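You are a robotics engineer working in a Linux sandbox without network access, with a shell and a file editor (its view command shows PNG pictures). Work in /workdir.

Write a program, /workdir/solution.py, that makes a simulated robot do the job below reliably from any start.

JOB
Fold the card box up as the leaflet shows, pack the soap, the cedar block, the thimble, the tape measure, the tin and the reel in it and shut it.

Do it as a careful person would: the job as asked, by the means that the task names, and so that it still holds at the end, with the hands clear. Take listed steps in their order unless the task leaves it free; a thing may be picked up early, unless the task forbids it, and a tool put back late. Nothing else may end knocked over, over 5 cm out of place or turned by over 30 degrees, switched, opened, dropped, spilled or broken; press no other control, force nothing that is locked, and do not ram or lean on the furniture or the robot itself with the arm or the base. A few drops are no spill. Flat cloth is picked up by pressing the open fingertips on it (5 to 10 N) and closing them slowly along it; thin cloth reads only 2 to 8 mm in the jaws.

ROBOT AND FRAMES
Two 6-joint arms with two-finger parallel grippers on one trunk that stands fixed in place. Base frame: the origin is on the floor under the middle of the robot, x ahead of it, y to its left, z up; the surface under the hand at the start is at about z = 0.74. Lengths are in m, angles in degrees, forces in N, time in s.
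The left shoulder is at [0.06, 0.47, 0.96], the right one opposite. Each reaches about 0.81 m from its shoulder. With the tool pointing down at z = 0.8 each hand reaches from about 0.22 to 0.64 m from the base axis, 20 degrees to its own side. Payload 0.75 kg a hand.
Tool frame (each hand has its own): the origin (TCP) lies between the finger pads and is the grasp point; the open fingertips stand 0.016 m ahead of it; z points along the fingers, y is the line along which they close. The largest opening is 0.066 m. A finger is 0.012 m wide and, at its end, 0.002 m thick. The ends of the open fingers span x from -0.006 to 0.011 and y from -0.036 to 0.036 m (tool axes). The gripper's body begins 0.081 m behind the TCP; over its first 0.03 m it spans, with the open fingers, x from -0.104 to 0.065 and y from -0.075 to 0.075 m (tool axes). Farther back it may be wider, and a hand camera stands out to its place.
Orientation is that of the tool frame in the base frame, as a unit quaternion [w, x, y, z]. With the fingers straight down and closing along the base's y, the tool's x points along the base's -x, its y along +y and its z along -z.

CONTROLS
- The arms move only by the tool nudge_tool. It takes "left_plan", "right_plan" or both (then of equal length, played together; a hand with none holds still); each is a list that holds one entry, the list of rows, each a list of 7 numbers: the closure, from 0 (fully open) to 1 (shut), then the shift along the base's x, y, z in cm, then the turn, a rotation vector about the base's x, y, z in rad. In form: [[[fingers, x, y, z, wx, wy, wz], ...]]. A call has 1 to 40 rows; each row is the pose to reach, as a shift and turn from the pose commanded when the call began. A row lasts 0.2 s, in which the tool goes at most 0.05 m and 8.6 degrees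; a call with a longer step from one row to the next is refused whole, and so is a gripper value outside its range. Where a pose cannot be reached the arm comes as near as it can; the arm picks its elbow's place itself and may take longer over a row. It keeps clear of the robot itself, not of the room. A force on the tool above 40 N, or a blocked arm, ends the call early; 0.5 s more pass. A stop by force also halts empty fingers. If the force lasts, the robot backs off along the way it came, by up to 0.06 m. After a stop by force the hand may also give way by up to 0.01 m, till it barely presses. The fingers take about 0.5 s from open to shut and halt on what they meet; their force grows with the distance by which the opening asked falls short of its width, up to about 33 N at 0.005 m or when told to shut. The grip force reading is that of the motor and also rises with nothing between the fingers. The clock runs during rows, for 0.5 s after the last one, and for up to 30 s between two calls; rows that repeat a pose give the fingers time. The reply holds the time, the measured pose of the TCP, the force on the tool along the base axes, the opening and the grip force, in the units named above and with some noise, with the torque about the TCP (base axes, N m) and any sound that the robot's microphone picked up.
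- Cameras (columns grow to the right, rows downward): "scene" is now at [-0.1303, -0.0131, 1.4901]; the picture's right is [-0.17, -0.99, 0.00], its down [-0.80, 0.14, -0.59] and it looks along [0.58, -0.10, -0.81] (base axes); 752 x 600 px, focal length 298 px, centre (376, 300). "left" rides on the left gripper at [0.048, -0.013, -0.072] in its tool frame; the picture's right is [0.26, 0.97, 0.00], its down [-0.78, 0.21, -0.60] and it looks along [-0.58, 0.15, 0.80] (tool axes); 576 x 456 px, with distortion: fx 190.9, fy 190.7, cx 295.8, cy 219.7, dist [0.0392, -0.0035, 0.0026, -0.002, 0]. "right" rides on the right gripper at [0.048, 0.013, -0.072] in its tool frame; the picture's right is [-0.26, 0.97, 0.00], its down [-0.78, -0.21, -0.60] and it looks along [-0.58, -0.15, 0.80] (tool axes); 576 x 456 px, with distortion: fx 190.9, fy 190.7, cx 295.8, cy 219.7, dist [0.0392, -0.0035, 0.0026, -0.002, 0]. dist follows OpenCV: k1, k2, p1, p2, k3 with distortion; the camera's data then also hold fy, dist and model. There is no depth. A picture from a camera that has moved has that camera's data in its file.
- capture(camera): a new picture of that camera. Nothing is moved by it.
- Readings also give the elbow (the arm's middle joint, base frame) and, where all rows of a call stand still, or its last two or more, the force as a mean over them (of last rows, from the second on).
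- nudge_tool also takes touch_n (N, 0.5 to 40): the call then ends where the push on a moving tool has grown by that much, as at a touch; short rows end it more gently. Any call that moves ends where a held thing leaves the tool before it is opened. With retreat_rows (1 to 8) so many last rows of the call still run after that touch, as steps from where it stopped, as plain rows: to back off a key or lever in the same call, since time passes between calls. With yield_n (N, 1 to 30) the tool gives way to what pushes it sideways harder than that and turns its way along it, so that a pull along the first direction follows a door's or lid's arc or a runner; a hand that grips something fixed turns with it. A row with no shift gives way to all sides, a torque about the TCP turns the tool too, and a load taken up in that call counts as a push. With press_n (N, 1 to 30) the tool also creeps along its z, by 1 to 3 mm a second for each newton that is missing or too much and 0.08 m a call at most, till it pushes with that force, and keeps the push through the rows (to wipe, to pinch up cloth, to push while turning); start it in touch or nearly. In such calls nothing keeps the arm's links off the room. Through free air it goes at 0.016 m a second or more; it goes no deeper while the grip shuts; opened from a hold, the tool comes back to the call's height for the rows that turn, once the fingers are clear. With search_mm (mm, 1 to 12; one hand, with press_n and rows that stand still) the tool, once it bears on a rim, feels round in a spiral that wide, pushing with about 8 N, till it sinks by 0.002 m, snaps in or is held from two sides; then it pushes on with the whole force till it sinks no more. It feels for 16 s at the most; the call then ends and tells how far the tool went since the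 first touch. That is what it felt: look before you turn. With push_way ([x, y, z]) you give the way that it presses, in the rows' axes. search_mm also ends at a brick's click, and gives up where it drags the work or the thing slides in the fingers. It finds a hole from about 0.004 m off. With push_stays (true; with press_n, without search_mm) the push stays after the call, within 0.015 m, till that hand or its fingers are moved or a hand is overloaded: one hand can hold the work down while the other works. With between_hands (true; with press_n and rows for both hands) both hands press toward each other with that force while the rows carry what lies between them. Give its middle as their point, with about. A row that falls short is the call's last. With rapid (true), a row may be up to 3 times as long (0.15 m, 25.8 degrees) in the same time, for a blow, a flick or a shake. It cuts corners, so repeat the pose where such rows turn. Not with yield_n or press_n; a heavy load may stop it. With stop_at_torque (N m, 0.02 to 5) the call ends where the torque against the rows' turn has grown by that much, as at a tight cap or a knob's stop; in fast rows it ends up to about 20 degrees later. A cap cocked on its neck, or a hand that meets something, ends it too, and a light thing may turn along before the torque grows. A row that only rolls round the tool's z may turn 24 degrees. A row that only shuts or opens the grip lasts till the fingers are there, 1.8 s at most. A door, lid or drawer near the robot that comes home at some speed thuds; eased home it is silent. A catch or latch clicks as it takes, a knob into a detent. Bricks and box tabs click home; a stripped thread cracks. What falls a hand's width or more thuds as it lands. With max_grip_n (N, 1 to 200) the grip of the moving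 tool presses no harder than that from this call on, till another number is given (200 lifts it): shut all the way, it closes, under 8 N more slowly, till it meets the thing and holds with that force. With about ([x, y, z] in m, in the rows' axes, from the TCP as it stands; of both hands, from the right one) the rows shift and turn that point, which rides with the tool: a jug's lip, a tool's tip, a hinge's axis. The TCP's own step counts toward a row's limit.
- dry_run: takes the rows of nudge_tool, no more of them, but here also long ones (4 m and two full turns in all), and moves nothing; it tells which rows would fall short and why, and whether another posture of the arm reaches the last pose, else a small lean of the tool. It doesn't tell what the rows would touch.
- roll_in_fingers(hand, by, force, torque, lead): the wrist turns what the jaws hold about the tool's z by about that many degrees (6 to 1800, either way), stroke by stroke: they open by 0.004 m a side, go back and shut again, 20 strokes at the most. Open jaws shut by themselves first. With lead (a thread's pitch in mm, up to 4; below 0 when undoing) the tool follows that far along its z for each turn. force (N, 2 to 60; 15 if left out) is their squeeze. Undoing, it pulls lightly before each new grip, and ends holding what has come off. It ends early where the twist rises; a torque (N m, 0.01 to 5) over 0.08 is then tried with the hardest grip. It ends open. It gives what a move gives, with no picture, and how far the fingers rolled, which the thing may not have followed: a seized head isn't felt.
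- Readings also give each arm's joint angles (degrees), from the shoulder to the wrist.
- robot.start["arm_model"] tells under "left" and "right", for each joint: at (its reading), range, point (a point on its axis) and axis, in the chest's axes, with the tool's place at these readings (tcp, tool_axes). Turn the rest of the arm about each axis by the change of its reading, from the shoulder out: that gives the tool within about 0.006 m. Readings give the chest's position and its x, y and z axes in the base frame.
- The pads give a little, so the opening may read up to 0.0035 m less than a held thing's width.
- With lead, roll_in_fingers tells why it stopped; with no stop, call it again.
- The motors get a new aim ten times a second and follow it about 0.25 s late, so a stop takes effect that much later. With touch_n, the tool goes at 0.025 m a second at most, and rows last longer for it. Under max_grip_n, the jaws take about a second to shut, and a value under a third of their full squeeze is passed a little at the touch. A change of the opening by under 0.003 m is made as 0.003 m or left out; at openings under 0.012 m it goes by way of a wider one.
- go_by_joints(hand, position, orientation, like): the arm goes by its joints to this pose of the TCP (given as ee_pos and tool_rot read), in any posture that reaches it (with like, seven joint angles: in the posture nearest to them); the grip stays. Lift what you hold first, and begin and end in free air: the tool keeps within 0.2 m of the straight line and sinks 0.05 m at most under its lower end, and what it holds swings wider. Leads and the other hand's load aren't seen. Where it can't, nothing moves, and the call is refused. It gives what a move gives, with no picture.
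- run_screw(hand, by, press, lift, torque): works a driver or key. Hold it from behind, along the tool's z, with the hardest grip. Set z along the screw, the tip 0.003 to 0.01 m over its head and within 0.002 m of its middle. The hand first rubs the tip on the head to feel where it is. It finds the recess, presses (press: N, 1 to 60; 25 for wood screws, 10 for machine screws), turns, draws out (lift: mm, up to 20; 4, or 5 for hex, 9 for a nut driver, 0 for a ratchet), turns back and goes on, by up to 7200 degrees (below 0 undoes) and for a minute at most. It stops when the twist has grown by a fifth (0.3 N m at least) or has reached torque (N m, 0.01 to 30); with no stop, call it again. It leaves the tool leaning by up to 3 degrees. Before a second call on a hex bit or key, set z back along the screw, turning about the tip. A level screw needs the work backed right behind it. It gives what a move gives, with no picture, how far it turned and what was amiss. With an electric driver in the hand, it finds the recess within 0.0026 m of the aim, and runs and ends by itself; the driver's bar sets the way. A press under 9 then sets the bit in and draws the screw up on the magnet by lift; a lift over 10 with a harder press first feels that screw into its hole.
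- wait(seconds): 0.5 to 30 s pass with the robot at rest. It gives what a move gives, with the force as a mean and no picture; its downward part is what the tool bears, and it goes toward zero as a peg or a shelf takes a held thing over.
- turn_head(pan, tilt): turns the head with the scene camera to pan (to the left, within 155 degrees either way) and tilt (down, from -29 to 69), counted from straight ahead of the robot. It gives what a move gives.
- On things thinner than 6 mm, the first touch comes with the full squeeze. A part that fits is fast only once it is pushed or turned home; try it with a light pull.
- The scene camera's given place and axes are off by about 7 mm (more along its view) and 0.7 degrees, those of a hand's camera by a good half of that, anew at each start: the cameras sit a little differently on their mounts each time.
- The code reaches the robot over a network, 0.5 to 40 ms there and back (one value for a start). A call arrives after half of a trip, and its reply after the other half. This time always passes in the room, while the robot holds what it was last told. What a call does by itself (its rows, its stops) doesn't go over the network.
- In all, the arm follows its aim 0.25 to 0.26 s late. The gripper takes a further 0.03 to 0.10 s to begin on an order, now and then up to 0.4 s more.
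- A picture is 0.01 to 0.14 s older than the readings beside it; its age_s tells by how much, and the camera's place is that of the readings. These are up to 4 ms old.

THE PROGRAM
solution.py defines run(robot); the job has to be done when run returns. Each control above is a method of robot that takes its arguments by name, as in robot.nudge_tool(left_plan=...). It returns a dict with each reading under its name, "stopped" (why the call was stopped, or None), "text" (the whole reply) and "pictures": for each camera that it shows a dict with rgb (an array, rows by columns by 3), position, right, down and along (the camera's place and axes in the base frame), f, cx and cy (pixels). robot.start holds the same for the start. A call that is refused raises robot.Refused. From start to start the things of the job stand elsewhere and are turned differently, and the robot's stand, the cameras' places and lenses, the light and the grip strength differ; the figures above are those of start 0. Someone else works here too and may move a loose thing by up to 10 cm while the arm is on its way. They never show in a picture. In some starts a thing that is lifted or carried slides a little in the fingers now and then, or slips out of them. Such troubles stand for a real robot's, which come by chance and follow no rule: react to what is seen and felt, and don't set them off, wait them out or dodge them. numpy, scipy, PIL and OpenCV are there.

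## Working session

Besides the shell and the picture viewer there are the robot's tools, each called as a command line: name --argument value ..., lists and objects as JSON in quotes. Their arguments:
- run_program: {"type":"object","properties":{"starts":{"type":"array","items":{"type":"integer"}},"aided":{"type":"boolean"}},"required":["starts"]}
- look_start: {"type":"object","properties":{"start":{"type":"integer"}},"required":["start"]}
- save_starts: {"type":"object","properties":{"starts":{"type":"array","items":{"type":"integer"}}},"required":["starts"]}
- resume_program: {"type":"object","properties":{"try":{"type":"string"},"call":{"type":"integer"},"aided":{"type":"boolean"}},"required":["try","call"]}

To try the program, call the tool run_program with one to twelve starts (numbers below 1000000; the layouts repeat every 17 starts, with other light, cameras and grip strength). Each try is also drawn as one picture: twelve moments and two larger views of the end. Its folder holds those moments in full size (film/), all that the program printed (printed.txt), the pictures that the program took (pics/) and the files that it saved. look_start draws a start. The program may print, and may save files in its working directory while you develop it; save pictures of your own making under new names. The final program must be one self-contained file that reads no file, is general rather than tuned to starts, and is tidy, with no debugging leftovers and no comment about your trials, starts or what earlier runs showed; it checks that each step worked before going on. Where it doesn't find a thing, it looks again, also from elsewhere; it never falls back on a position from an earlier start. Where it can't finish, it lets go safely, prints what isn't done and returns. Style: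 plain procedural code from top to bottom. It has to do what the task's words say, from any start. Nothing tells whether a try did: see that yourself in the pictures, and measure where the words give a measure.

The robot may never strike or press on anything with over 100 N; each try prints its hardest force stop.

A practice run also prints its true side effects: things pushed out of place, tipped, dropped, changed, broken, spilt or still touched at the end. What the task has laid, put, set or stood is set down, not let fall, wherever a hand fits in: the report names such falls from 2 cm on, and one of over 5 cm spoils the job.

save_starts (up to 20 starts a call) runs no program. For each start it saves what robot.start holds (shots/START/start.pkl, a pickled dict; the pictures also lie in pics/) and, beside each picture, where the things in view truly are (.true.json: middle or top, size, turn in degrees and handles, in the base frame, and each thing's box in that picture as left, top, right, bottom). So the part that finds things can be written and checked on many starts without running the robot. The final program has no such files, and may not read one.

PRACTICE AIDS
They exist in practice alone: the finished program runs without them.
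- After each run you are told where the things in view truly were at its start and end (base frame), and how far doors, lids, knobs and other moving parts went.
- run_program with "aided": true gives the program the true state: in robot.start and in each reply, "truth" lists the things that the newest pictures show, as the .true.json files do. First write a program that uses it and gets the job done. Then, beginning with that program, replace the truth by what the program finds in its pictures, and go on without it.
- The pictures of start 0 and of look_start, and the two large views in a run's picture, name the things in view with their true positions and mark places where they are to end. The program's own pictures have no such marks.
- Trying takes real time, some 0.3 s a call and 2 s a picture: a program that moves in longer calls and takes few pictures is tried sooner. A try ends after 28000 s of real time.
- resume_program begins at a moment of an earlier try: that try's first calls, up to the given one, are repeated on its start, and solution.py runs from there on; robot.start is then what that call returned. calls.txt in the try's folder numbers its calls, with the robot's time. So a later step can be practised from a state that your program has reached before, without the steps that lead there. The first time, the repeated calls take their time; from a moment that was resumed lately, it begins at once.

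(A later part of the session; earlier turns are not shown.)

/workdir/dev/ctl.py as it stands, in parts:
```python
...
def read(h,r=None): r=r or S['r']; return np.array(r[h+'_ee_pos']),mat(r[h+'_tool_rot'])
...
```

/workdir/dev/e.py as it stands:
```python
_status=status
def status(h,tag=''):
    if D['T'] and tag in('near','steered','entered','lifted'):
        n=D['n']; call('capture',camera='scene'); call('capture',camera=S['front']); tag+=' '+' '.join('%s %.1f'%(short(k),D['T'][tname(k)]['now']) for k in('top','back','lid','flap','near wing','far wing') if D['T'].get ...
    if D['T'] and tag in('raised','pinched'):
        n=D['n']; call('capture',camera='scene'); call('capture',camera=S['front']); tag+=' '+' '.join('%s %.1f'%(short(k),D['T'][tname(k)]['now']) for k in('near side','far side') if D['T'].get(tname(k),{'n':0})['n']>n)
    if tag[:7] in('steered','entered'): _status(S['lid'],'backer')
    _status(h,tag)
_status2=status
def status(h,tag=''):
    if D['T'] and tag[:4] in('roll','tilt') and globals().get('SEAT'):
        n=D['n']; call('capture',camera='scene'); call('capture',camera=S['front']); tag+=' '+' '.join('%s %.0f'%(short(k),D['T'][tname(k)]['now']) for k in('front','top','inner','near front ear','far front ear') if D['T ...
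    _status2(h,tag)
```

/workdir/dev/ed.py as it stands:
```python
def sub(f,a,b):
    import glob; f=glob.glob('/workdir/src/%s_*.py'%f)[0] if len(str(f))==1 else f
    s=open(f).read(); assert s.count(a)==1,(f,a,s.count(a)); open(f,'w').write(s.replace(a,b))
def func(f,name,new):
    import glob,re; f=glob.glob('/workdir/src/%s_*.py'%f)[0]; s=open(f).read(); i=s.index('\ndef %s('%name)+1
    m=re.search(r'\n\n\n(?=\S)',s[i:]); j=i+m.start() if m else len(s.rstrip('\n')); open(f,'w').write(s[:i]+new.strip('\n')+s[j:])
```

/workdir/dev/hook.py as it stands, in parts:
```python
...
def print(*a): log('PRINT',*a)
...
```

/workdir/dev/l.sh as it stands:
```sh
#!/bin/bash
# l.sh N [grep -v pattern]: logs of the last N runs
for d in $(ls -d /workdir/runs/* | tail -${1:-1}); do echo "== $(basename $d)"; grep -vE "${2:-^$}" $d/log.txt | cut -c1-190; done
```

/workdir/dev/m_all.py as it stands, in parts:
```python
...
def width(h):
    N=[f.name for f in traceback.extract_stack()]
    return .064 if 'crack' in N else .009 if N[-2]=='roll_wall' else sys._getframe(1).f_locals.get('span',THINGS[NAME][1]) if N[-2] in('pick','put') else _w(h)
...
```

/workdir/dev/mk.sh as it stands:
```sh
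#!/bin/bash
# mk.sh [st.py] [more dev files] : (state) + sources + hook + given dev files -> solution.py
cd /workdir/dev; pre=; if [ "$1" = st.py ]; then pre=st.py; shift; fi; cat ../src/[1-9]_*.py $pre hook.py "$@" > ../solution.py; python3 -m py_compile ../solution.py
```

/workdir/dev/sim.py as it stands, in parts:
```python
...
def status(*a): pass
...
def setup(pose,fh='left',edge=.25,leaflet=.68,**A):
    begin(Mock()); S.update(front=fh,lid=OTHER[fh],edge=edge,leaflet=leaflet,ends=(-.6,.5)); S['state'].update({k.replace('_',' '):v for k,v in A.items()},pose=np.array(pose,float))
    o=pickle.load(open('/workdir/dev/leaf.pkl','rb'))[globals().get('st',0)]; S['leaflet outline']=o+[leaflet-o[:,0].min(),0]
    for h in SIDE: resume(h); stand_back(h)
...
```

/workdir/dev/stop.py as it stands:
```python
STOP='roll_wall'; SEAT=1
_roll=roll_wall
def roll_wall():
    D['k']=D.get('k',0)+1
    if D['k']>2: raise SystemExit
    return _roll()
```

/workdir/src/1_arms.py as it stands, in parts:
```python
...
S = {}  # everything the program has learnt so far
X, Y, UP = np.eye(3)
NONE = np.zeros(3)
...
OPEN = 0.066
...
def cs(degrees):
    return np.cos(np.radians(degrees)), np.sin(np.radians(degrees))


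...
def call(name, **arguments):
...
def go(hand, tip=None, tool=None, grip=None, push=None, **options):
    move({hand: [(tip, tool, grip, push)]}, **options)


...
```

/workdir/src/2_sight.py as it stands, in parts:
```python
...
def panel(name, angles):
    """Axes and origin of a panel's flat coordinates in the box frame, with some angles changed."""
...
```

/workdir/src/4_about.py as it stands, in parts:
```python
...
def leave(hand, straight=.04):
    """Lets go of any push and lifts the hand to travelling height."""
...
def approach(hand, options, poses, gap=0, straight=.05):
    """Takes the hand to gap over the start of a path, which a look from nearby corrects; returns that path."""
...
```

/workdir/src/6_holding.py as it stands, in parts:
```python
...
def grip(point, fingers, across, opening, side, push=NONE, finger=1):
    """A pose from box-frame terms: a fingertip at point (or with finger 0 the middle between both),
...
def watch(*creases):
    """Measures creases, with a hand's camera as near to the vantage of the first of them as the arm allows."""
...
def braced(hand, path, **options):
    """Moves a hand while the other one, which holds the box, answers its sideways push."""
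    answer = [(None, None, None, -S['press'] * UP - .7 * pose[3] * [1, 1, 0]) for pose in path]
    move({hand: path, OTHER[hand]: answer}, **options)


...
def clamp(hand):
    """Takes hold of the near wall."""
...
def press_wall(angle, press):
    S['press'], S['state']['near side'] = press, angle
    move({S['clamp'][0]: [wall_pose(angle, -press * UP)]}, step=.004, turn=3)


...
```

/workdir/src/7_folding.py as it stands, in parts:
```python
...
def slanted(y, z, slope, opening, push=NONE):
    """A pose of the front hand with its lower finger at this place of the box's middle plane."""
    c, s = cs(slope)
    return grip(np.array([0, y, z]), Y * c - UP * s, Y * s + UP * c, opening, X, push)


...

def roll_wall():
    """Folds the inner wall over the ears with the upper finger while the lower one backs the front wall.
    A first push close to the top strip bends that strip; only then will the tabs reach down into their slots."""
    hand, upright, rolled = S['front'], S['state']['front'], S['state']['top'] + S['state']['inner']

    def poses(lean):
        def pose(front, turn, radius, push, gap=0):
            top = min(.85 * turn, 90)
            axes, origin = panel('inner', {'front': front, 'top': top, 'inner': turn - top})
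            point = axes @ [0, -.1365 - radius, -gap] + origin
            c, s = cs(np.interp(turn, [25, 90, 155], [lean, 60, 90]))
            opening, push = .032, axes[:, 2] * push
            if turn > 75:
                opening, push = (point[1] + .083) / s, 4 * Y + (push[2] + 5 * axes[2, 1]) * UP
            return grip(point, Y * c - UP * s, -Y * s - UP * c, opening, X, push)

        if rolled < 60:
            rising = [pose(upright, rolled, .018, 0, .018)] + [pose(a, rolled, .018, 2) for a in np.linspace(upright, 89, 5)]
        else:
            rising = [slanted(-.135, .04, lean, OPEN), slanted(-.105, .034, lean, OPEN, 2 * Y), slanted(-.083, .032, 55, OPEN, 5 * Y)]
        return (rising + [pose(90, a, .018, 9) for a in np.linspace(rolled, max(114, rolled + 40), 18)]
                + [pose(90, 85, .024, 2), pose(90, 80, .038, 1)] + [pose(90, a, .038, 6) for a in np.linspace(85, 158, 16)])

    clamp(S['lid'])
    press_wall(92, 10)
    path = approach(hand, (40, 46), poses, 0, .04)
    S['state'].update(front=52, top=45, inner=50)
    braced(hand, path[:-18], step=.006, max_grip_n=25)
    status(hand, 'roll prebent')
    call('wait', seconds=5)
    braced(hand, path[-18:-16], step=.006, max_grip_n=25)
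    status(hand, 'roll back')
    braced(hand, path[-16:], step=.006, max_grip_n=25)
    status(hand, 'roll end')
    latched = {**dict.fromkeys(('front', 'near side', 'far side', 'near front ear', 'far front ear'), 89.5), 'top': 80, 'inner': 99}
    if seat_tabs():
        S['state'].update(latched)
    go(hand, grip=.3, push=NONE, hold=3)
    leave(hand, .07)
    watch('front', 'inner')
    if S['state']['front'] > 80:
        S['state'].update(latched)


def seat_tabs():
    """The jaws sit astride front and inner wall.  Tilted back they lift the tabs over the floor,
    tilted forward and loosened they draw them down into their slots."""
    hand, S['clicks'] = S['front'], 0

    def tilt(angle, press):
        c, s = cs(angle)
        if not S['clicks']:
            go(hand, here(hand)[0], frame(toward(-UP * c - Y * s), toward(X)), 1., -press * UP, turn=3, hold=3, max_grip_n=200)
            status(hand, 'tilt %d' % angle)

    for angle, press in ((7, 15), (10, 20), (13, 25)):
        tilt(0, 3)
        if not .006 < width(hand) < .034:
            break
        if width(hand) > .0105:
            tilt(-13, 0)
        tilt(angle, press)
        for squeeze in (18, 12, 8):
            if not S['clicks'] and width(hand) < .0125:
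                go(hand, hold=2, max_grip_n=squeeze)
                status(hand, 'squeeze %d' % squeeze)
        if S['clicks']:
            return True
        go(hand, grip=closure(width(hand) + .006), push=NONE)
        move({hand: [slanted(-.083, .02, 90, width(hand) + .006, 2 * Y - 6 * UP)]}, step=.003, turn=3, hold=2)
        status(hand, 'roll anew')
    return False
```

resume_program --try "090_start13" --call 394 --aided true

```text
start 13: the program ran to its end; ended at 655 s after 54 calls; force stops 0; side effects: care box right side is still touched; picture: runs/092_start13/film.png
truly, at the start (base frame, m): card box middle [0.447, 0.075, 0.741], turned 166.0 degrees; soap middle [0.505, 0.413, 0.75], turned 101.0 degrees; card box inside top [0.446, 0.073, 0.743], turned 166.0 degrees; cedar block middle [0.357, -0.328, 0.749], turned -131.0 degrees; thimble middle [0.526, -0.262, 0.751], turned -92.0 degrees; tape measure middle [0.698, -0.305, 0.748], turned 48.0 degrees; tin middle [0.289, 0.393, 0.749], turned 140.0 degrees; reel middle [0.643, 0.093, 0.752], turned 53.0 degrees; card box lid middle [0.397, -0.125, 0.741], turned to 0.0 degrees (shut 90.0, open 0.0); card box lid flap middle [0.374, -0.219, 0.741], turned to 0.0 degrees (shut 90.0, open 0.0); card box right lid wing middle [0.289, -0.102, 0.741], turned to 0.0 degrees (shut 90.0, open 0.0); card box right front ear middle [0.356, 0.208, 0.741], turned to -0.0 degrees (shut 90.0, open 0.0); card box left lid wing middle [0.503, -0.155, 0.741], turned to 0.0 degrees (shut 90.0, open 0.0); card box back wall middle [0.421, -0.028, 0.741], turned to -0.0 degrees (shut 90.0, open 0.0); card box wall top middle [0.479, 0.204, 0.741], turned to -0.0 degrees (shut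 90.0, open 0.0); card box front wall middle [0.472, 0.177, 0.741], turned to -0.0 degrees (shut 90.0, open 0.0)
truly, at the end (base frame, m): card box middle [0.417, 0.005, 0.741], turned 173.0 degrees; soap middle [0.505, 0.413, 0.75], turned 101.0 degrees; card box inside top [0.417, 0.003, 0.743], turned 173.0 degrees; cedar block middle [0.356, -0.398, 0.749], turned 180.0 degrees; thimble middle [0.521, -0.4, 0.751], turned -92.0 degrees; tape measure middle [0.698, -0.305, 0.748], turned 48.0 degrees; tin middle [0.289, 0.393, 0.749], turned 140.0 degrees; reel middle [0.606, 0.411, 0.752], turned 52.0 degrees; card box right side middle [0.322, 0.016, 0.766], turned to 91.3 degrees (shut 90.0, open 0.0); card box right back ear middle [0.339, -0.066, 0.765], turned to 86.4 degrees (shut 90.0, open 0.0); card box inner wall middle [0.432, 0.13, 0.806], turned to 1.4 degrees (shut 90.0, open 0.0); card box right front ear middle [0.361, 0.091, 0.765], turned to 88.3 degrees (shut 90.0, open 0.0); card box wall top middle [0.431, 0.118, 0.781], turned to 13.6 degrees (shut 90.0, open 0.0); card box back wall middle [0.405, -0.1, 0.741], turned to 0.0 degrees (shut 90.0, open 0.0); card box front wall middle [0.429, 0.102, 0.76], turned to 49.9 degrees (shut 90.0, open 0.0); card box left front ear middle [0.502, 0.075, 0.773], turned to 88.0 degrees (shut 90.0, open 0.0)
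truly, parts that move: card box lid turns from 90 (shut) to 0 (open) degrees: 0 at the start, 0 to 0 on the way, 0 at the end; card box lid flap turns from 90 (shut) to 0 (open) degrees: 0 at the start, 0 to 0 on the way, 0 at the end; card box right lid wing turns from 90 (shut) to 0 (open) degrees: 0 at the start, 0 to 0.5 on the way, 0.5 at the end; card box right front ear turns from 90 (shut) to 0 (open) degrees: -0 at the start, -0 to 89.6 on the way, 88.3 at the end; card box left lid wing turns from 90 (shut) to 0 (open) degrees: 0 at the start, 0 to 0 on the way, 0 at the end; card box back wall turns from 90 (shut) to 0 (open) degrees: -0 at the start, -0 to 0.2 on the way, 0 at the end; card box wall top turns from 90 (shut) to 0 (open) degrees: -0 at the start, -0 to 14.4 on the way, 13.6 at the end; card box front wall turns from 90 (shut) to 0 (open) degrees: -0 at the start, -0 to 89.7 on the way, 49.9 at the end
```

```bash
cd /workdir; dev/l.sh 1 'locate|chose'
```

```text
== 092_start13
399 590s look l 0.93 0.420 0.018 -1.4 err 9 -3 -0.4 | top 0(8) inner 9(1)
407 602s    roll prebent front 71 top 9 inner -1 nFE 89 fFE 88 l tip [  7.7 -69.7  30.1] err [ 7.7  0.5 -9. ] F [ 2. -4. -1.] w 0.0277 f 1.0
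411 609s    roll back front 78 top 9 inner -1 nFE 89 fFE 88 l tip [  6.8 -56.5  39.9] err [ 6.8  3.9 -5.6] F [ 3. -5.  0.] w 0.0546 f 1.8
414 613s    roll end front 84 top 9 inner -1 nFE 89 fFE 88 l tip [  5.  -64.3  15.7] err [5.  6.6 0.9] F [ 3. -6.  0.] w 0.0242 f 1.8
417 614s    tilt 0 front 90 top 9 inner -2 nFE 90 fFE 90 l tip [  1.9 -69.8  15.6] err [-3.1 -5.5 -0.2] F [ 3. -6.  8.] w 0.0023 f 29.3
423 621s look l 0.81 0.425 0.009 -4.7 err 9 -3 -0.7 | front 53(49) top 45(14) inner 51(1)
428 627s look l 0.87 0.424 0.014 -4.5 err 8 2 -0.5 | top 45(14) inner 51(1)
432 636s    roll prebent front 80 top 13 inner 1 nFE 89 fFE 88 l tip [  4.3 -68.1  33.1] err [ 4.3  3.9 -2.7] F [ 2. -4. -1.] w 0.0218 f 1.7
436 643s    roll back front 77 top 13 inner 1 nFE 89 fFE 88 l tip [  3.7 -55.3  45. ] err [ 3.7  5.1 -0.5] F [ 1. -4.  0.] w 0.0542 f 1.5
439 647s    roll end front 82 top 13 inner 1 nFE 89 fFE 88 l tip [  2.5 -63.1  19.8] err [2.5 7.8 4.9] F [ 3. -5.  0.] w 0.0242 f 1.1
442 649s    tilt 0 front 90 top 9 inner -2 nFE 90 fFE 91 l tip [  0.7 -67.7  19.3] err [-1.8 -4.6 -0.5] F [ 2. -5.  2.] w 0.002 f 28.7
448 655s look l 0.81 0.426 -0.001 -7.0 err 9 -6 0.0 | front 49(50) top 45(14) inner 11(1)
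```

```bash
cd /workdir; sed -n '/^def agreement/,$p' src/2_sight.py
```

```text
def agreement(views, state):
    """How well the box in this state explains the pictures, in pixels of matched edge."""
    total = 0
    for view in views:
        if 'marks' not in view:
            view['marks'] = landmarks(view)
        origin, rays, votes = view['marks']
        total += votes[cast(placements(state), origin, rays)[0] >= 0].sum() / 8
        edges = visible_edges(view, state)
        if len(edges['free']):
            total += ((edge_strength(view, edges, 1.5)[1].max(1) - .25) * edges['length']).sum()
    return total


def search(views, changes, handicaps=0):
    """Makes that one of the changes to the state which explains the pictures best; returns its number."""
    best = np.argmax(np.array([agreement(views, {**S['state'], **change}) for change in changes]) - handicaps)
    S['state'].update(changes[best])
    return best


def search_pose(views, sizes):
    """Shifts and turns the box, in steps of these sizes, as long as it explains the pictures better."""
    for size in sizes:
        steps = np.diag([size, size, 250 * size])
        for _ in range(6):
            if not search(views, [{'pose': S['state']['pose'] + step} for step in (NONE, *steps, *-steps)]):
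                break


def matched(views):
    """The share of the box's outline before the table that lies where the state puts it."""
    hits = total = 0
    for view in views:
        edges = visible_edges(view, S['state'])
        if len(edges['free']):
            values = profiles(view['image'], edges['pixel'], edges['normal'], 2.5)[1]
            inner, outer = values[:, 0], values[:, -1]
            ground = edges['free'] & (is_table(inner) | is_table(outer))
            hits, total = hits + (ground & is_card(inner)).sum(), total + ground.sum()
    return (hits + 4) / (total + 5)


def finger_mount(views):
    """How a hand's camera really sits, from the edges of the open fingers in its pictures."""
    view, light = views[0], np.mean([np.exp(v['image'][..., 0] - 4) for v in views], 0)
    lines = []
    for s in (1, -1):
        heel, toe = np.array([-.0015, s * OPEN / 2, .016]), np.array([.0082, s * OPEN / 2, .016])
        inner, outer = np.array([-.353, s * .0964, -1]), np.array([.2085, s * .42, -1])
        for a, b, count in ((heel + .0015 * X, toe - .0015 * X, 8), (heel + .002 * inner, heel + .05 * inner, 20),
                            (toe + s * .0025 * Y + .002 * outer, toe + s * .0025 * Y + .03 * outer, 14)):
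            lines += [(p, unit(b - a), unit(p - [.003, s * .037, 0])) for p in np.linspace(a, b, count)]
    points, along, outward = map(np.array, zip(*lines))
    error = np.zeros(6)
    for reach in (30, 20, 12, 8, 5, 3, 3):
        pixels, normals, _ = normals_in_picture(view, points, along, outward, shifted(view['place'], view['axes'], error))
        offsets, values = profiles(light, pixels, normals, reach)
        offset, strength = peak(offsets, gaussian_filter1d(values, 1.6, axis=1, order=1))
        targets, trust = pixels + offset[:, None] * normals, 3 * normals * (strength > .02)[:, None]
        error = fit(lambda e: ((project(view, points, *shifted(view['place'], view['axes'], e)) - targets) * trust).sum(1),
                    error, np.repeat([.004, .005], 3), reach)
    return error


def look(hands, creases=()):
    """Brings the box's pose and these creases up to date, with the scene camera and these hands' cameras."""
    views = [take(name) for name in ('scene', *hands)]
    expected = {name: S['state'][name] for name in CREASES if name in creases}
    rounds = [[{name: angle} for angle in range(-16, 130, 4)] for name in expected] * min(2, len(expected))
    if 'back' in expected and 'lid' in expected:
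        rounds.insert(0, [{'back': back, 'lid': lid} for back in range(0, 90, 8) for lid in range(2, 100, 8)])
    for sizes in ((), (.012, .006), (.04, .02, .01, .005)):
        search_pose(views, sizes)
        guess = S['state']['pose']
        for changes in rounds:
            search(views, changes, [sum(1.5 * min(abs(change[name] - expected[name]), 60) for name in change) for change in changes])
        refine(views, {'pose': [.005, .005, 2], **dict.fromkeys(expected, 5)}, (8, 5, 3))
        share = matched(views)
        if share > .7 and np.linalg.norm((S['state']['pose'] - guess)[:2]) < .004:
            break
    if share < .45:
        raise RuntimeError('the box is not as expected')
    return share
```

```bash
cd /workdir; python3 - <<'EOF'
exec(open('dev/ed.py').read())
func(7,'roll_wall','''
def roll_wall():
    """Folds the inner wall over the ears with the upper finger while the lower one backs the front wall.
    A first push close to the top strip bends that strip; only then will the tabs reach down into their slots."""
    hand = S['front']

    def poses(lean):
        def pose(turn, radius, push):
            top = min(.85 * turn, 90)
            axes, origin = panel('inner', {'front': 90, 'top': top, 'inner': turn - top})
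            point = axes @ [0, -.1365 - radius, 0] + origin
            c, s = cs(np.interp(turn, [50, 90, 155], [lean, 60, 90]))
            push = 4 * Y + (push * axes[2, 2] + 5 * min(0, axes[2, 1]) * 0 - 5 * max(0, axes[2, 1])) * UP
            return grip(point, Y * c - UP * s, -Y * s - UP * c, (point[1] + .083) / s, X, push)

        return ([slanted(-.21, .03, lean, OPEN), slanted(-.17, .034, lean, OPEN), slanted(-.125, .034, lean, .06, 2 * Y),
                 slanted(-.083, .036, lean, .048, 4 * Y)] + [pose(a, .018, np.interp(a, [60, 80], [3, 9])) for a in np.linspace(60, 114, 12)]
                + [pose(85, .024, 2), pose(80, .038, 1)] + [pose(a, .038, 6) for a in np.linspace(85, 158, 16)])

    clamp(S['lid'])
    press_wall(92, 10)
    path = approach(hand, (42, 48), poses, 0, .04)
    S['state'].update(front=52, top=45, inner=45)
    braced(hand, path[:4], step=.006, max_grip_n=25)
    status(hand, 'roll up')
    braced(hand, path[4:-18], step=.004)
    status(hand, 'roll prebent')
    call('wait', seconds=5)
    braced(hand, path[-18:-16], step=.006)
    status(hand, 'roll back')
    braced(hand, path[-16:], step=.006)
    status(hand, 'roll end')
    latched = {**dict.fromkeys(('front', 'near side', 'far side', 'near front ear', 'far front ear'), 89.5), 'top': 80, 'inner': 99}
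    if seat_tabs():
        S['state'].update(latched)
    go(hand, grip=.3, push=NONE, hold=3)
    leave(hand, .07)
    watch('front', 'inner')
    if S['state']['front'] > 80:
        S['state'].update(latched)
''')
sub(7,"push = 4 * Y + (push * axes[2, 2] + 5 * min(0, axes[2, 1]) * 0 - 5 * max(0, axes[2, 1])) * UP","push = 4 * Y + (push * axes[2, 2] - 5 * max(0, axes[2, 1])) * UP")
EOF
python3 - <<'EOF'
exec(open('/workdir/dev/sim.py').read())
setup([.41,.02,0])
for turn in (60,90,114,158):
    top=min(.85*turn,90); axes,origin=panel('inner', {'front': 90, 'top': top, 'inner': turn - top}); print(turn,axes[:,1],axes[:,2],axes@[0,-.1365-.018,0]+origin)
EOF
```

```text
60 [ 0.    -0.866 -0.5  ] [ 0.     0.5   -0.866] [ 0.    -0.061  0.064]
90 [ 0. -1. -0.] [ 0.  0. -1.] [ 0.    -0.057  0.053]
114 [ 0.    -0.914  0.407] [ 0.    -0.407 -0.914] [ 0.    -0.057  0.044]
158 [ 0.    -0.375  0.927] [ 0.    -0.927 -0.375] [ 0.    -0.066  0.033]
```

```bash
cd /workdir; python3 - <<'EOF'
exec(open('dev/ed.py').read())
sub(7,"push = 4 * Y + (push * axes[2, 2] - 5 * max(0, axes[2, 1])) * UP","push = 4 * Y + (push * axes[2, 2] - max(0, axes[2, 1])) * UP")
EOF
dev/mk.sh st.py e.py stop.py; python3 dev/m_all.py 6 | grep -E '^[0-9]|roll' | grep -v ' ok '
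```

```text
roll_wall roll {42: 17}
```

resume_program --try "090_start13" --call 394 --aided true

```text
start 13: the program ran to its end; ended at 648 s after 55 calls; force stops 0; side effects: none; picture: runs/093_start13/film.png
truly, at the start (base frame, m): card box middle [0.447, 0.075, 0.741], turned 166.0 degrees; soap middle [0.505, 0.413, 0.75], turned 101.0 degrees; card box inside top [0.446, 0.073, 0.743], turned 166.0 degrees; cedar block middle [0.357, -0.328, 0.749], turned -131.0 degrees; thimble middle [0.526, -0.262, 0.751], turned -92.0 degrees; tape measure middle [0.698, -0.305, 0.748], turned 48.0 degrees; tin middle [0.289, 0.393, 0.749], turned 140.0 degrees; reel middle [0.643, 0.093, 0.752], turned 53.0 degrees; card box lid middle [0.397, -0.125, 0.741], turned to 0.0 degrees (shut 90.0, open 0.0); card box lid flap middle [0.374, -0.219, 0.741], turned to 0.0 degrees (shut 90.0, open 0.0); card box right lid wing middle [0.289, -0.102, 0.741], turned to 0.0 degrees (shut 90.0, open 0.0); card box right front ear middle [0.356, 0.208, 0.741], turned to -0.0 degrees (shut 90.0, open 0.0); card box left lid wing middle [0.503, -0.155, 0.741], turned to 0.0 degrees (shut 90.0, open 0.0); card box back wall middle [0.421, -0.028, 0.741], turned to -0.0 degrees (shut 90.0, open 0.0); card box wall top middle [0.479, 0.204, 0.741], turned to -0.0 degrees (shut 90.0, open 0.0); card box front wall middle [0.472, 0.177, 0.741], turned to -0.0 degrees (shut 90.0, open 0.0)
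truly, at the end (base frame, m): card box middle [0.414, 0.017, 0.742], turned 177.0 degrees; soap middle [0.505, 0.413, 0.75], turned 101.0 degrees; card box inside top [0.414, 0.015, 0.743], turned 177.0 degrees; cedar block middle [0.356, -0.398, 0.749], turned 180.0 degrees; thimble middle [0.521, -0.4, 0.751], turned -92.0 degrees; tape measure middle [0.698, -0.305, 0.748], turned 48.0 degrees; tin middle [0.289, 0.393, 0.749], turned 140.0 degrees; reel middle [0.606, 0.411, 0.752], turned 52.0 degrees; card box lid flap middle [0.4, -0.285, 0.742], turned to 0.0 degrees (shut 90.0, open 0.0); drum head middle [0.368, -0.755, 0.749], turned -90.0 degrees; drum shell middle [0.565, -0.72, 0.802], turned -90.0 degrees
truly, parts that move: card box lid turns from 90 (shut) to 0 (open) degrees: 0 at the start, 0 to 0 on the way, -0 at the end; card box lid flap turns from 90 (shut) to 0 (open) degrees: 0 at the start, 0 to 0 on the way, 0 at the end; card box right lid wing turns from 90 (shut) to 0 (open) degrees: 0 at the start, 0 to 0.5 on the way, 0.5 at the end; card box right front ear turns from 90 (shut) to 0 (open) degrees: -0 at the start, -0 to 111.2 on the way, 89.6 at the end; card box left lid wing turns from 90 (shut) to 0 (open) degrees: 0 at the start, 0 to 0 on the way, 0 at the end; card box back wall turns from 90 (shut) to 0 (open) degrees: -0 at the start, -0.1 to -0 on the way, -0 at the end; card box wall top turns from 90 (shut) to 0 (open) degrees: -0 at the start, -0 to 97.4 on the way, 79.2 at the end; card box front wall turns from 90 (shut) to 0 (open) degrees: -0 at the start, -0 to 91.4 on the way, 89.5 at the end
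```

```bash
cd /workdir; dev/l.sh 1 'locate|chose'
```

```text
== 093_start13
399 591s look l 0.93 0.420 0.017 -1.3 err 9 -4 -0.3 | top 0(8) inner 9(1)
404 598s    roll up front 91 top 24 inner 11 nFE 111 fFE 98 l tip [-10.7 -74.7  56.2] err [-10.7  -7.8   2.4] F [ 2. -8.  2.] w 0.0476 f 0.1
407 601s    roll prebent front 91 top 78 inner 11 nFE 94 l tip [ -7.4 -63.9  47.4] err [-7.4  6.3  8.2] F [-3. -1.  9.] w 0.0273 f 2.2
411 608s    roll back front 90 top 69 inner 6 nFE 90 l tip [  2.3 -55.   47.2] err [2.3 5.4 2.5] F [ 0. -2.  2.] w 0.0546 f 0.0
412 613s    ! stopped in row 17 (left hand): the held thing left the tool; the commanded pose is now the measured one
416 614s    roll end front 90 top 97 inner 53 nFE 90 l tip [  0.6 -64.7  20.6] err [0.6 6.2 5.7] F [ 3. -6.  6.] w 0.025 f 3.5
419 616s    tilt 0 front 90 top 97 inner 60 nFE 90 l tip [  0.8 -66.1  20.1] err [ 0.2 -1.4 -0.5] F [ 2. -3.  2.] w 0.0207 f 28.3
422 618s    tilt -13 front 89 top 96 inner 64 nFE 90 l tip [  0.8 -67.6  22.3] err [-0.1 -1.5  2.2] F [-2.  1.  2.] w 0.0183 f 21.6
425 621s    tilt 7 front 90 top 89 inner 70 nFE 90 l tip [  0.7 -67.5  21. ] err [-0.   0.2 -1.3] F [ 3. -5. 13.] w 0.0207 f 28.2
429 624s    roll anew front 88 top 88 inner 60 nFE 90 l tip [  3.3 -63.2  16.9] err [ 3.3  3.1 -3.1] F [-4.  3.  1.] w 0.0316 f 0.6
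432 626s    tilt 0 front 89 top 90 inner 71 nFE 90 l tip [  2.2 -67.6  16.4] err [-1.  -4.4 -0.5] F [ 3. -6.  8.] w 0.0203 f 28.9
435 628s    tilt -13 front 90 top 68 inner 107 nFE 90 l tip [  2.1 -71.6  17. ] err [-0.2 -4.   0.6] F [-1. -0.  3.] w 0.0125 f 28.7
436 631s    ! heard: click, click
438 631s    tilt 10 front 90 top 80 inner 101 nFE 90 l tip [  1.5 -75.1  14.9] err [-0.6 -3.5 -2. ] F [  6. -10.  19.] w 0.0105 f 29.0
444 638s look l 0.92 0.424 0.012 -3.2 err 8 -4 -0.2 | front 89(90) inner 109(100)
444 638s MARK roll_wall
444 638s PRINT Not done: "STOP" and the steps after it.  Packed: nothing.
```

```bash
cd /workdir; python3 - <<'EOF'
exec(open('dev/ed.py').read())
sub(7,"""            tilt(-13, 0)
""","""            tilt(-13, -1)
            for _ in range(3):
                go(hand, hold=4)
                status(hand, 'tilt held')
""")
sub(7,"np.interp(a, [60, 80], [3, 9])","np.interp(a, [60, 80], [3, 11])")
EOF
dev/mk.sh st.py e.py stop.py
```

```text
(no output)
```

resume_program --try "090_start13" --call 394 --aided true

```text
start 13: the program ran to its end; ended at 657 s after 72 calls; force stops 0; side effects: none; picture: runs/094_start13/film.png
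truly, at the start (base frame, m): card box middle [0.447, 0.075, 0.741], turned 166.0 degrees; soap middle [0.505, 0.413, 0.75], turned 101.0 degrees; card box inside top [0.446, 0.073, 0.743], turned 166.0 degrees; cedar block middle [0.357, -0.328, 0.749], turned -131.0 degrees; thimble middle [0.526, -0.262, 0.751], turned -92.0 degrees; tape measure middle [0.698, -0.305, 0.748], turned 48.0 degrees; tin middle [0.289, 0.393, 0.749], turned 140.0 degrees; reel middle [0.643, 0.093, 0.752], turned 53.0 degrees; card box lid middle [0.397, -0.125, 0.741], turned to 0.0 degrees (shut 90.0, open 0.0); card box lid flap middle [0.374, -0.219, 0.741], turned to 0.0 degrees (shut 90.0, open 0.0); card box right lid wing middle [0.289, -0.102, 0.741], turned to 0.0 degrees (shut 90.0, open 0.0); card box right front ear middle [0.356, 0.208, 0.741], turned to -0.0 degrees (shut 90.0, open 0.0); card box left lid wing middle [0.503, -0.155, 0.741], turned to 0.0 degrees (shut 90.0, open 0.0); card box back wall middle [0.421, -0.028, 0.741], turned to -0.0 degrees (shut 90.0, open 0.0); card box wall top middle [0.479, 0.204, 0.741], turned to -0.0 degrees (shut 90.0, open 0.0); card box front wall middle [0.472, 0.177, 0.741], turned to -0.0 degrees (shut 90.0, open 0.0)
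truly, at the end (base frame, m): card box middle [0.416, 0.016, 0.742], turned 177.0 degrees; soap middle [0.505, 0.413, 0.75], turned 101.0 degrees; card box inside top [0.416, 0.015, 0.743], turned 177.0 degrees; cedar block middle [0.356, -0.398, 0.749], turned 180.0 degrees; thimble middle [0.521, -0.4, 0.751], turned -92.0 degrees; tape measure middle [0.698, -0.305, 0.748], turned 48.0 degrees; tin middle [0.289, 0.393, 0.749], turned 140.0 degrees; reel middle [0.606, 0.411, 0.752], turned 52.0 degrees; card box lid flap middle [0.402, -0.286, 0.742], turned to 0.0 degrees (shut 90.0, open 0.0); drum head middle [0.368, -0.755, 0.749], turned -90.0 degrees; drum shell middle [0.565, -0.72, 0.802], turned -90.0 degrees
truly, parts that move: card box lid turns from 90 (shut) to 0 (open) degrees: 0 at the start, 0 to 0 on the way, -0 at the end; card box lid flap turns from 90 (shut) to 0 (open) degrees: 0 at the start, 0 to 0 on the way, 0 at the end; card box right lid wing turns from 90 (shut) to 0 (open) degrees: 0 at the start, 0 to 0.5 on the way, 0.5 at the end; card box right front ear turns from 90 (shut) to 0 (open) degrees: -0 at the start, -0 to 110.6 on the way, 89.6 at the end; card box left lid wing turns from 90 (shut) to 0 (open) degrees: 0 at the start, 0 to 0 on the way, 0 at the end; card box back wall turns from 90 (shut) to 0 (open) degrees: -0 at the start, -0.1 to -0 on the way, -0 at the end; card box wall top turns from 90 (shut) to 0 (open) degrees: -0 at the start, -0 to 97.3 on the way, 79.3 at the end; card box front wall turns from 90 (shut) to 0 (open) degrees: -0 at the start, -0 to 91.4 on the way, 89.5 at the end
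```

```bash
cd /workdir; dev/l.sh 1 'locate|chose'
```

```text
== 094_start13
399 591s look l 0.93 0.420 0.017 -1.3 err 9 -4 -0.3 | top 0(8) inner 9(1)
403 597s    roll up front 91 top 28 inner 12 nFE 111 fFE 98 l tip [ -9.6 -72.9  56.1] err [-9.6 -5.9  2.3] F [ 1. -7.  2.] w 0.0476 f 0.0
406 600s    roll prebent front 91 top 84 inner 10 nFE 97 l tip [ -5.  -65.3  44.4] err [-5.   4.9  5.3] F [-1. -2.  9.] w 0.0285 f 1.7
410 607s    roll back front 90 top 70 inner 4 nFE 90 l tip [  3.5 -54.6  47.4] err [3.5 5.9 2.8] F [-0. -2.  3.] w 0.055 f 0.5
411 612s    ! stopped in row 17 (left hand): the held thing left the tool; the commanded pose is now the measured one
415 614s    roll end front 90 top 97 inner 53 nFE 90 l tip [  1.7 -64.5  20.2] err [1.7 6.4 5.4] F [ 2. -5.  6.] w 0.0254 f 4.1
418 615s    tilt 0 front 90 top 97 inner 60 nFE 90 l tip [  0.7 -66.   20.2] err [-1.  -1.4 -0.1] F [ 4. -5.  3.] w 0.0203 f 27.9
421 617s    tilt -13 front 89 top 96 inner 63 nFE 90 l tip [  0.9 -67.2  22.4] err [ 0.2 -1.2  2.3] F [ 0. -0.  2.] w 0.0183 f 21.6
424 619s    tilt held front 89 top 96 inner 64 nFE 90 l tip [  1.  -67.2  22.4] err [ 0.3 -1.2  2.3] F [-1.  0.  1.] w 0.0183 f 21.3
427 621s    tilt held front 89 top 95 inner 64 nFE 90 l tip [  1.  -67.3  22.4] err [ 0.3 -1.3  2.3] F [ 0. -0. -1.] w 0.0183 f 21.4
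430 622s    tilt held front 89 top 95 inner 64 nFE 90 l tip [  1.  -67.3  22.4] err [ 0.3 -1.3  2.3] F [ 0. -0. -1.] w 0.0179 f 21.3
433 625s    tilt 7 front 90 top 89 inner 71 nFE 90 l tip [  1.  -67.4  21.1] err [ 0.  -0.1 -1.3] F [ 2. -5. 13.] w 0.0203 f 27.1
437 629s    roll anew front 88 top 87 inner 58 nFE 90 l tip [  5.3 -62.5  18.1] err [ 5.3  3.8 -1.9] F [-1.  2.  0.] w 0.0347 f 0.2
440 630s    tilt 0 front 89 top 90 inner 72 nFE 90 l tip [  4.2 -67.4  17.5] err [-1.1 -4.9 -0.6] F [-1. -1.  2.] w 0.0191 f 29.2
443 632s    tilt -13 front 90 top 69 inner 107 nFE 90 l tip [  3.8 -71.4  19.2] err [-0.4 -3.9  1.7] F [-2.  1.  2.] w 0.0125 f 28.8
446 634s    tilt held front 90 top 69 inner 107 nFE 90 l tip [  4.  -71.4  19.2] err [-0.2 -4.   1.7] F [-2.  1.  1.] w 0.0125 f 28.6
449 636s    tilt held front 90 top 69 inner 107 nFE 90 l tip [  4.1 -71.5  19.2] err [-0.1 -4.1  1.7] F [-1.  1.  1.] w 0.0125 f 28.8
452 637s    tilt held front 90 top 69 inner 107 nFE 90 l tip [  4.1 -71.6  19.2] err [-0.1 -4.2  1.8] F [-2.  1.  0.] w 0.0125 f 29.2
453 640s    ! heard: click, click
455 640s    tilt 10 front 90 top 80 inner 101 nFE 90 l tip [  3.6 -75.   16.4] err [-0.5 -3.4 -2.8] F [ 3. -8. 19.] w 0.0101 f 29.1
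461 647s look l 0.88 0.424 0.012 -3.0 err 8 -4 0.0 | front 89(90) inner 108(100)
461 647s MARK roll_wall
461 647s PRINT Not done: "STOP" and the steps after it.  Packed: nothing.
```

```bash
cd /workdir; python3 - <<'EOF'
exec(open('dev/ed.py').read())
sub(7,"""            for _ in range(3):
                go(hand, hold=4)
                status(hand, 'tilt held')
""","""            for grip in (.9, 1., .9):
                if width(hand) > .0135:
                    go(hand, grip=grip, hold=2)
                    status(hand, 'tilt held')
""")
EOF
dev/mk.sh st.py e.py stop.py
```

```text
(no output)
```

resume_program --try "090_start13" --call 394 --aided true

```text
start 13: the program ran to its end; ended at 652 s after 64 calls; force stops 0; side effects: none; picture: runs/095_start13/film.png
truly, at the start (base frame, m): card box middle [0.447, 0.075, 0.741], turned 166.0 degrees; soap middle [0.505, 0.413, 0.75], turned 101.0 degrees; card box inside top [0.446, 0.073, 0.743], turned 166.0 degrees; cedar block middle [0.357, -0.328, 0.749], turned -131.0 degrees; thimble middle [0.526, -0.262, 0.751], turned -92.0 degrees; tape measure middle [0.698, -0.305, 0.748], turned 48.0 degrees; tin middle [0.289, 0.393, 0.749], turned 140.0 degrees; reel middle [0.643, 0.093, 0.752], turned 53.0 degrees; card box lid middle [0.397, -0.125, 0.741], turned to 0.0 degrees (shut 90.0, open 0.0); card box lid flap middle [0.374, -0.219, 0.741], turned to 0.0 degrees (shut 90.0, open 0.0); card box right lid wing middle [0.289, -0.102, 0.741], turned to 0.0 degrees (shut 90.0, open 0.0); card box right front ear middle [0.356, 0.208, 0.741], turned to -0.0 degrees (shut 90.0, open 0.0); card box left lid wing middle [0.503, -0.155, 0.741], turned to 0.0 degrees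 (shut 90.0, open 0.0); card box back wall middle [0.421, -0.028, 0.741], turned to -0.0 degrees (shut 90.0, open 0.0); card box wall top middle [0.479, 0.204, 0.741], turned to -0.0 degrees (shut 90.0, open 0.0); card box front wall middle [0.472, 0.177, 0.741], turned to -0.0 degrees (shut 90.0, open 0.0)
truly, at the end (base frame, m): card box middle [0.415, 0.016, 0.741], turned 177.0 degrees; soap middle [0.505, 0.413, 0.75], turned 101.0 degrees; card box inside top [0.415, 0.014, 0.743], turned 177.0 degrees; cedar block middle [0.356, -0.398, 0.749], turned 180.0 degrees; thimble middle [0.521, -0.4, 0.751], turned -92.0 degrees; tape measure middle [0.698, -0.305, 0.748], turned 48.0 degrees; tin middle [0.289, 0.393, 0.749], turned 140.0 degrees; reel middle [0.606, 0.411, 0.752], turned 52.0 degrees; card box lid flap middle [0.4, -0.286, 0.742], turned to 0.0 degrees (shut 90.0, open 0.0); drum head middle [0.368, -0.755, 0.749], turned -90.0 degrees; drum shell middle [0.565, -0.72, 0.802], turned -90.0 degrees
truly, parts that move: card box lid turns from 90 (shut) to 0 (open) degrees: 0 at the start, 0 to 0 on the way, -0 at the end; card box lid flap turns from 90 (shut) to 0 (open) degrees: 0 at the start, 0 to 0 on the way, 0 at the end; card box right lid wing turns from 90 (shut) to 0 (open) degrees: 0 at the start, 0 to 0.5 on the way, 0.5 at the end; card box right front ear turns from 90 (shut) to 0 (open) degrees: -0 at the start, -0 to 111.3 on the way, 89.6 at the end; card box left lid wing turns from 90 (shut) to 0 (open) degrees: 0 at the start, 0 to 0 on the way, 0 at the end; card box back wall turns from 90 (shut) to 0 (open) degrees: -0 at the start, -0.1 to -0 on the way, 0 at the end; card box wall top turns from 90 (shut) to 0 (open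) degrees: -0 at the start, -0 to 97.4 on the way, 79.7 at the end; card box front wall turns from 90 (shut) to 0 (open) degrees: -0 at the start, -0 to 91.4 on the way, 89.5 at the end
```

```bash
cd /workdir; dev/l.sh 1 'locate|chose' | tail -n +6
```

```text
412 613s    ! stopped in row 17 (left hand): the held thing left the tool; the commanded pose is now the measured one
416 615s    roll end front 90 top 97 inner 53 nFE 90 l tip [  1.4 -64.3  20.8] err [1.4 6.7 6. ] F [ 2. -5.  7.] w 0.025 f 4.0
419 616s    tilt 0 front 90 top 97 inner 60 nFE 90 l tip [  0.8 -65.4  20.7] err [-0.5 -1.2 -0.2] F [ 4. -5.  1.] w 0.0203 f 28.2
422 618s    tilt -13 front 89 top 96 inner 63 nFE 90 l tip [  1.1 -67.   22.8] err [ 0.3 -1.6  2.1] F [-1.  0.  1.] w 0.0179 f 22.1
425 620s    tilt held front 89 top 96 inner 64 nFE 90 l tip [  1.2 -67.   22.8] err [ 0.4 -1.6  2.1] F [-0. -0.  0.] w 0.0179 f 21.5
428 621s    tilt held front 89 top 96 inner 64 nFE 90 l tip [  1.2 -67.   22.8] err [ 0.4 -1.6  2.1] F [-1.  0. -0.] w 0.0179 f 21.2
431 622s    tilt held front 89 top 95 inner 64 nFE 90 l tip [  1.2 -67.1  22.8] err [ 0.4 -1.6  2.2] F [ 1. -0. -2.] w 0.0179 f 21.6
434 625s    tilt 7 front 90 top 89 inner 71 nFE 90 l tip [  1.  -67.3  21.6] err [-0.2 -0.2 -1.2] F [ 2. -4. 12.] w 0.0203 f 27.5
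438 629s    roll anew front 88 top 87 inner 59 nFE 90 l tip [  4.4 -62.1  16.5] err [ 4.4  4.3 -3.5] F [-3.  4.  1.] w 0.0347 f 0.3
441 630s    tilt 0 front 89 top 92 inner 69 nFE 90 l tip [  3.4 -66.7  16.5] err [-1.  -4.7 -0. ] F [ 4. -7.  7.] w 0.0203 f 29.1
444 632s    tilt -13 front 90 top 69 inner 107 nFE 90 l tip [  3.2 -70.9  17.3] err [-0.2 -4.2  0.8] F [-1. -0.  3.] w 0.0121 f 29.4
445 635s    ! heard: click, click
447 635s    tilt 10 front 90 top 80 inner 101 nFE 90 l tip [  2.6 -74.   15. ] err [-0.6 -3.2 -2.3] F [ 3. -8. 19.] w 0.0101 f 29.0
453 642s look l 0.89 0.425 0.011 -3.3 err 8 -5 -0.3 | front 89(90) inner 109(99)
453 642s MARK roll_wall
453 642s PRINT Not done: "STOP" and the steps after it.  Packed: nothing.
```

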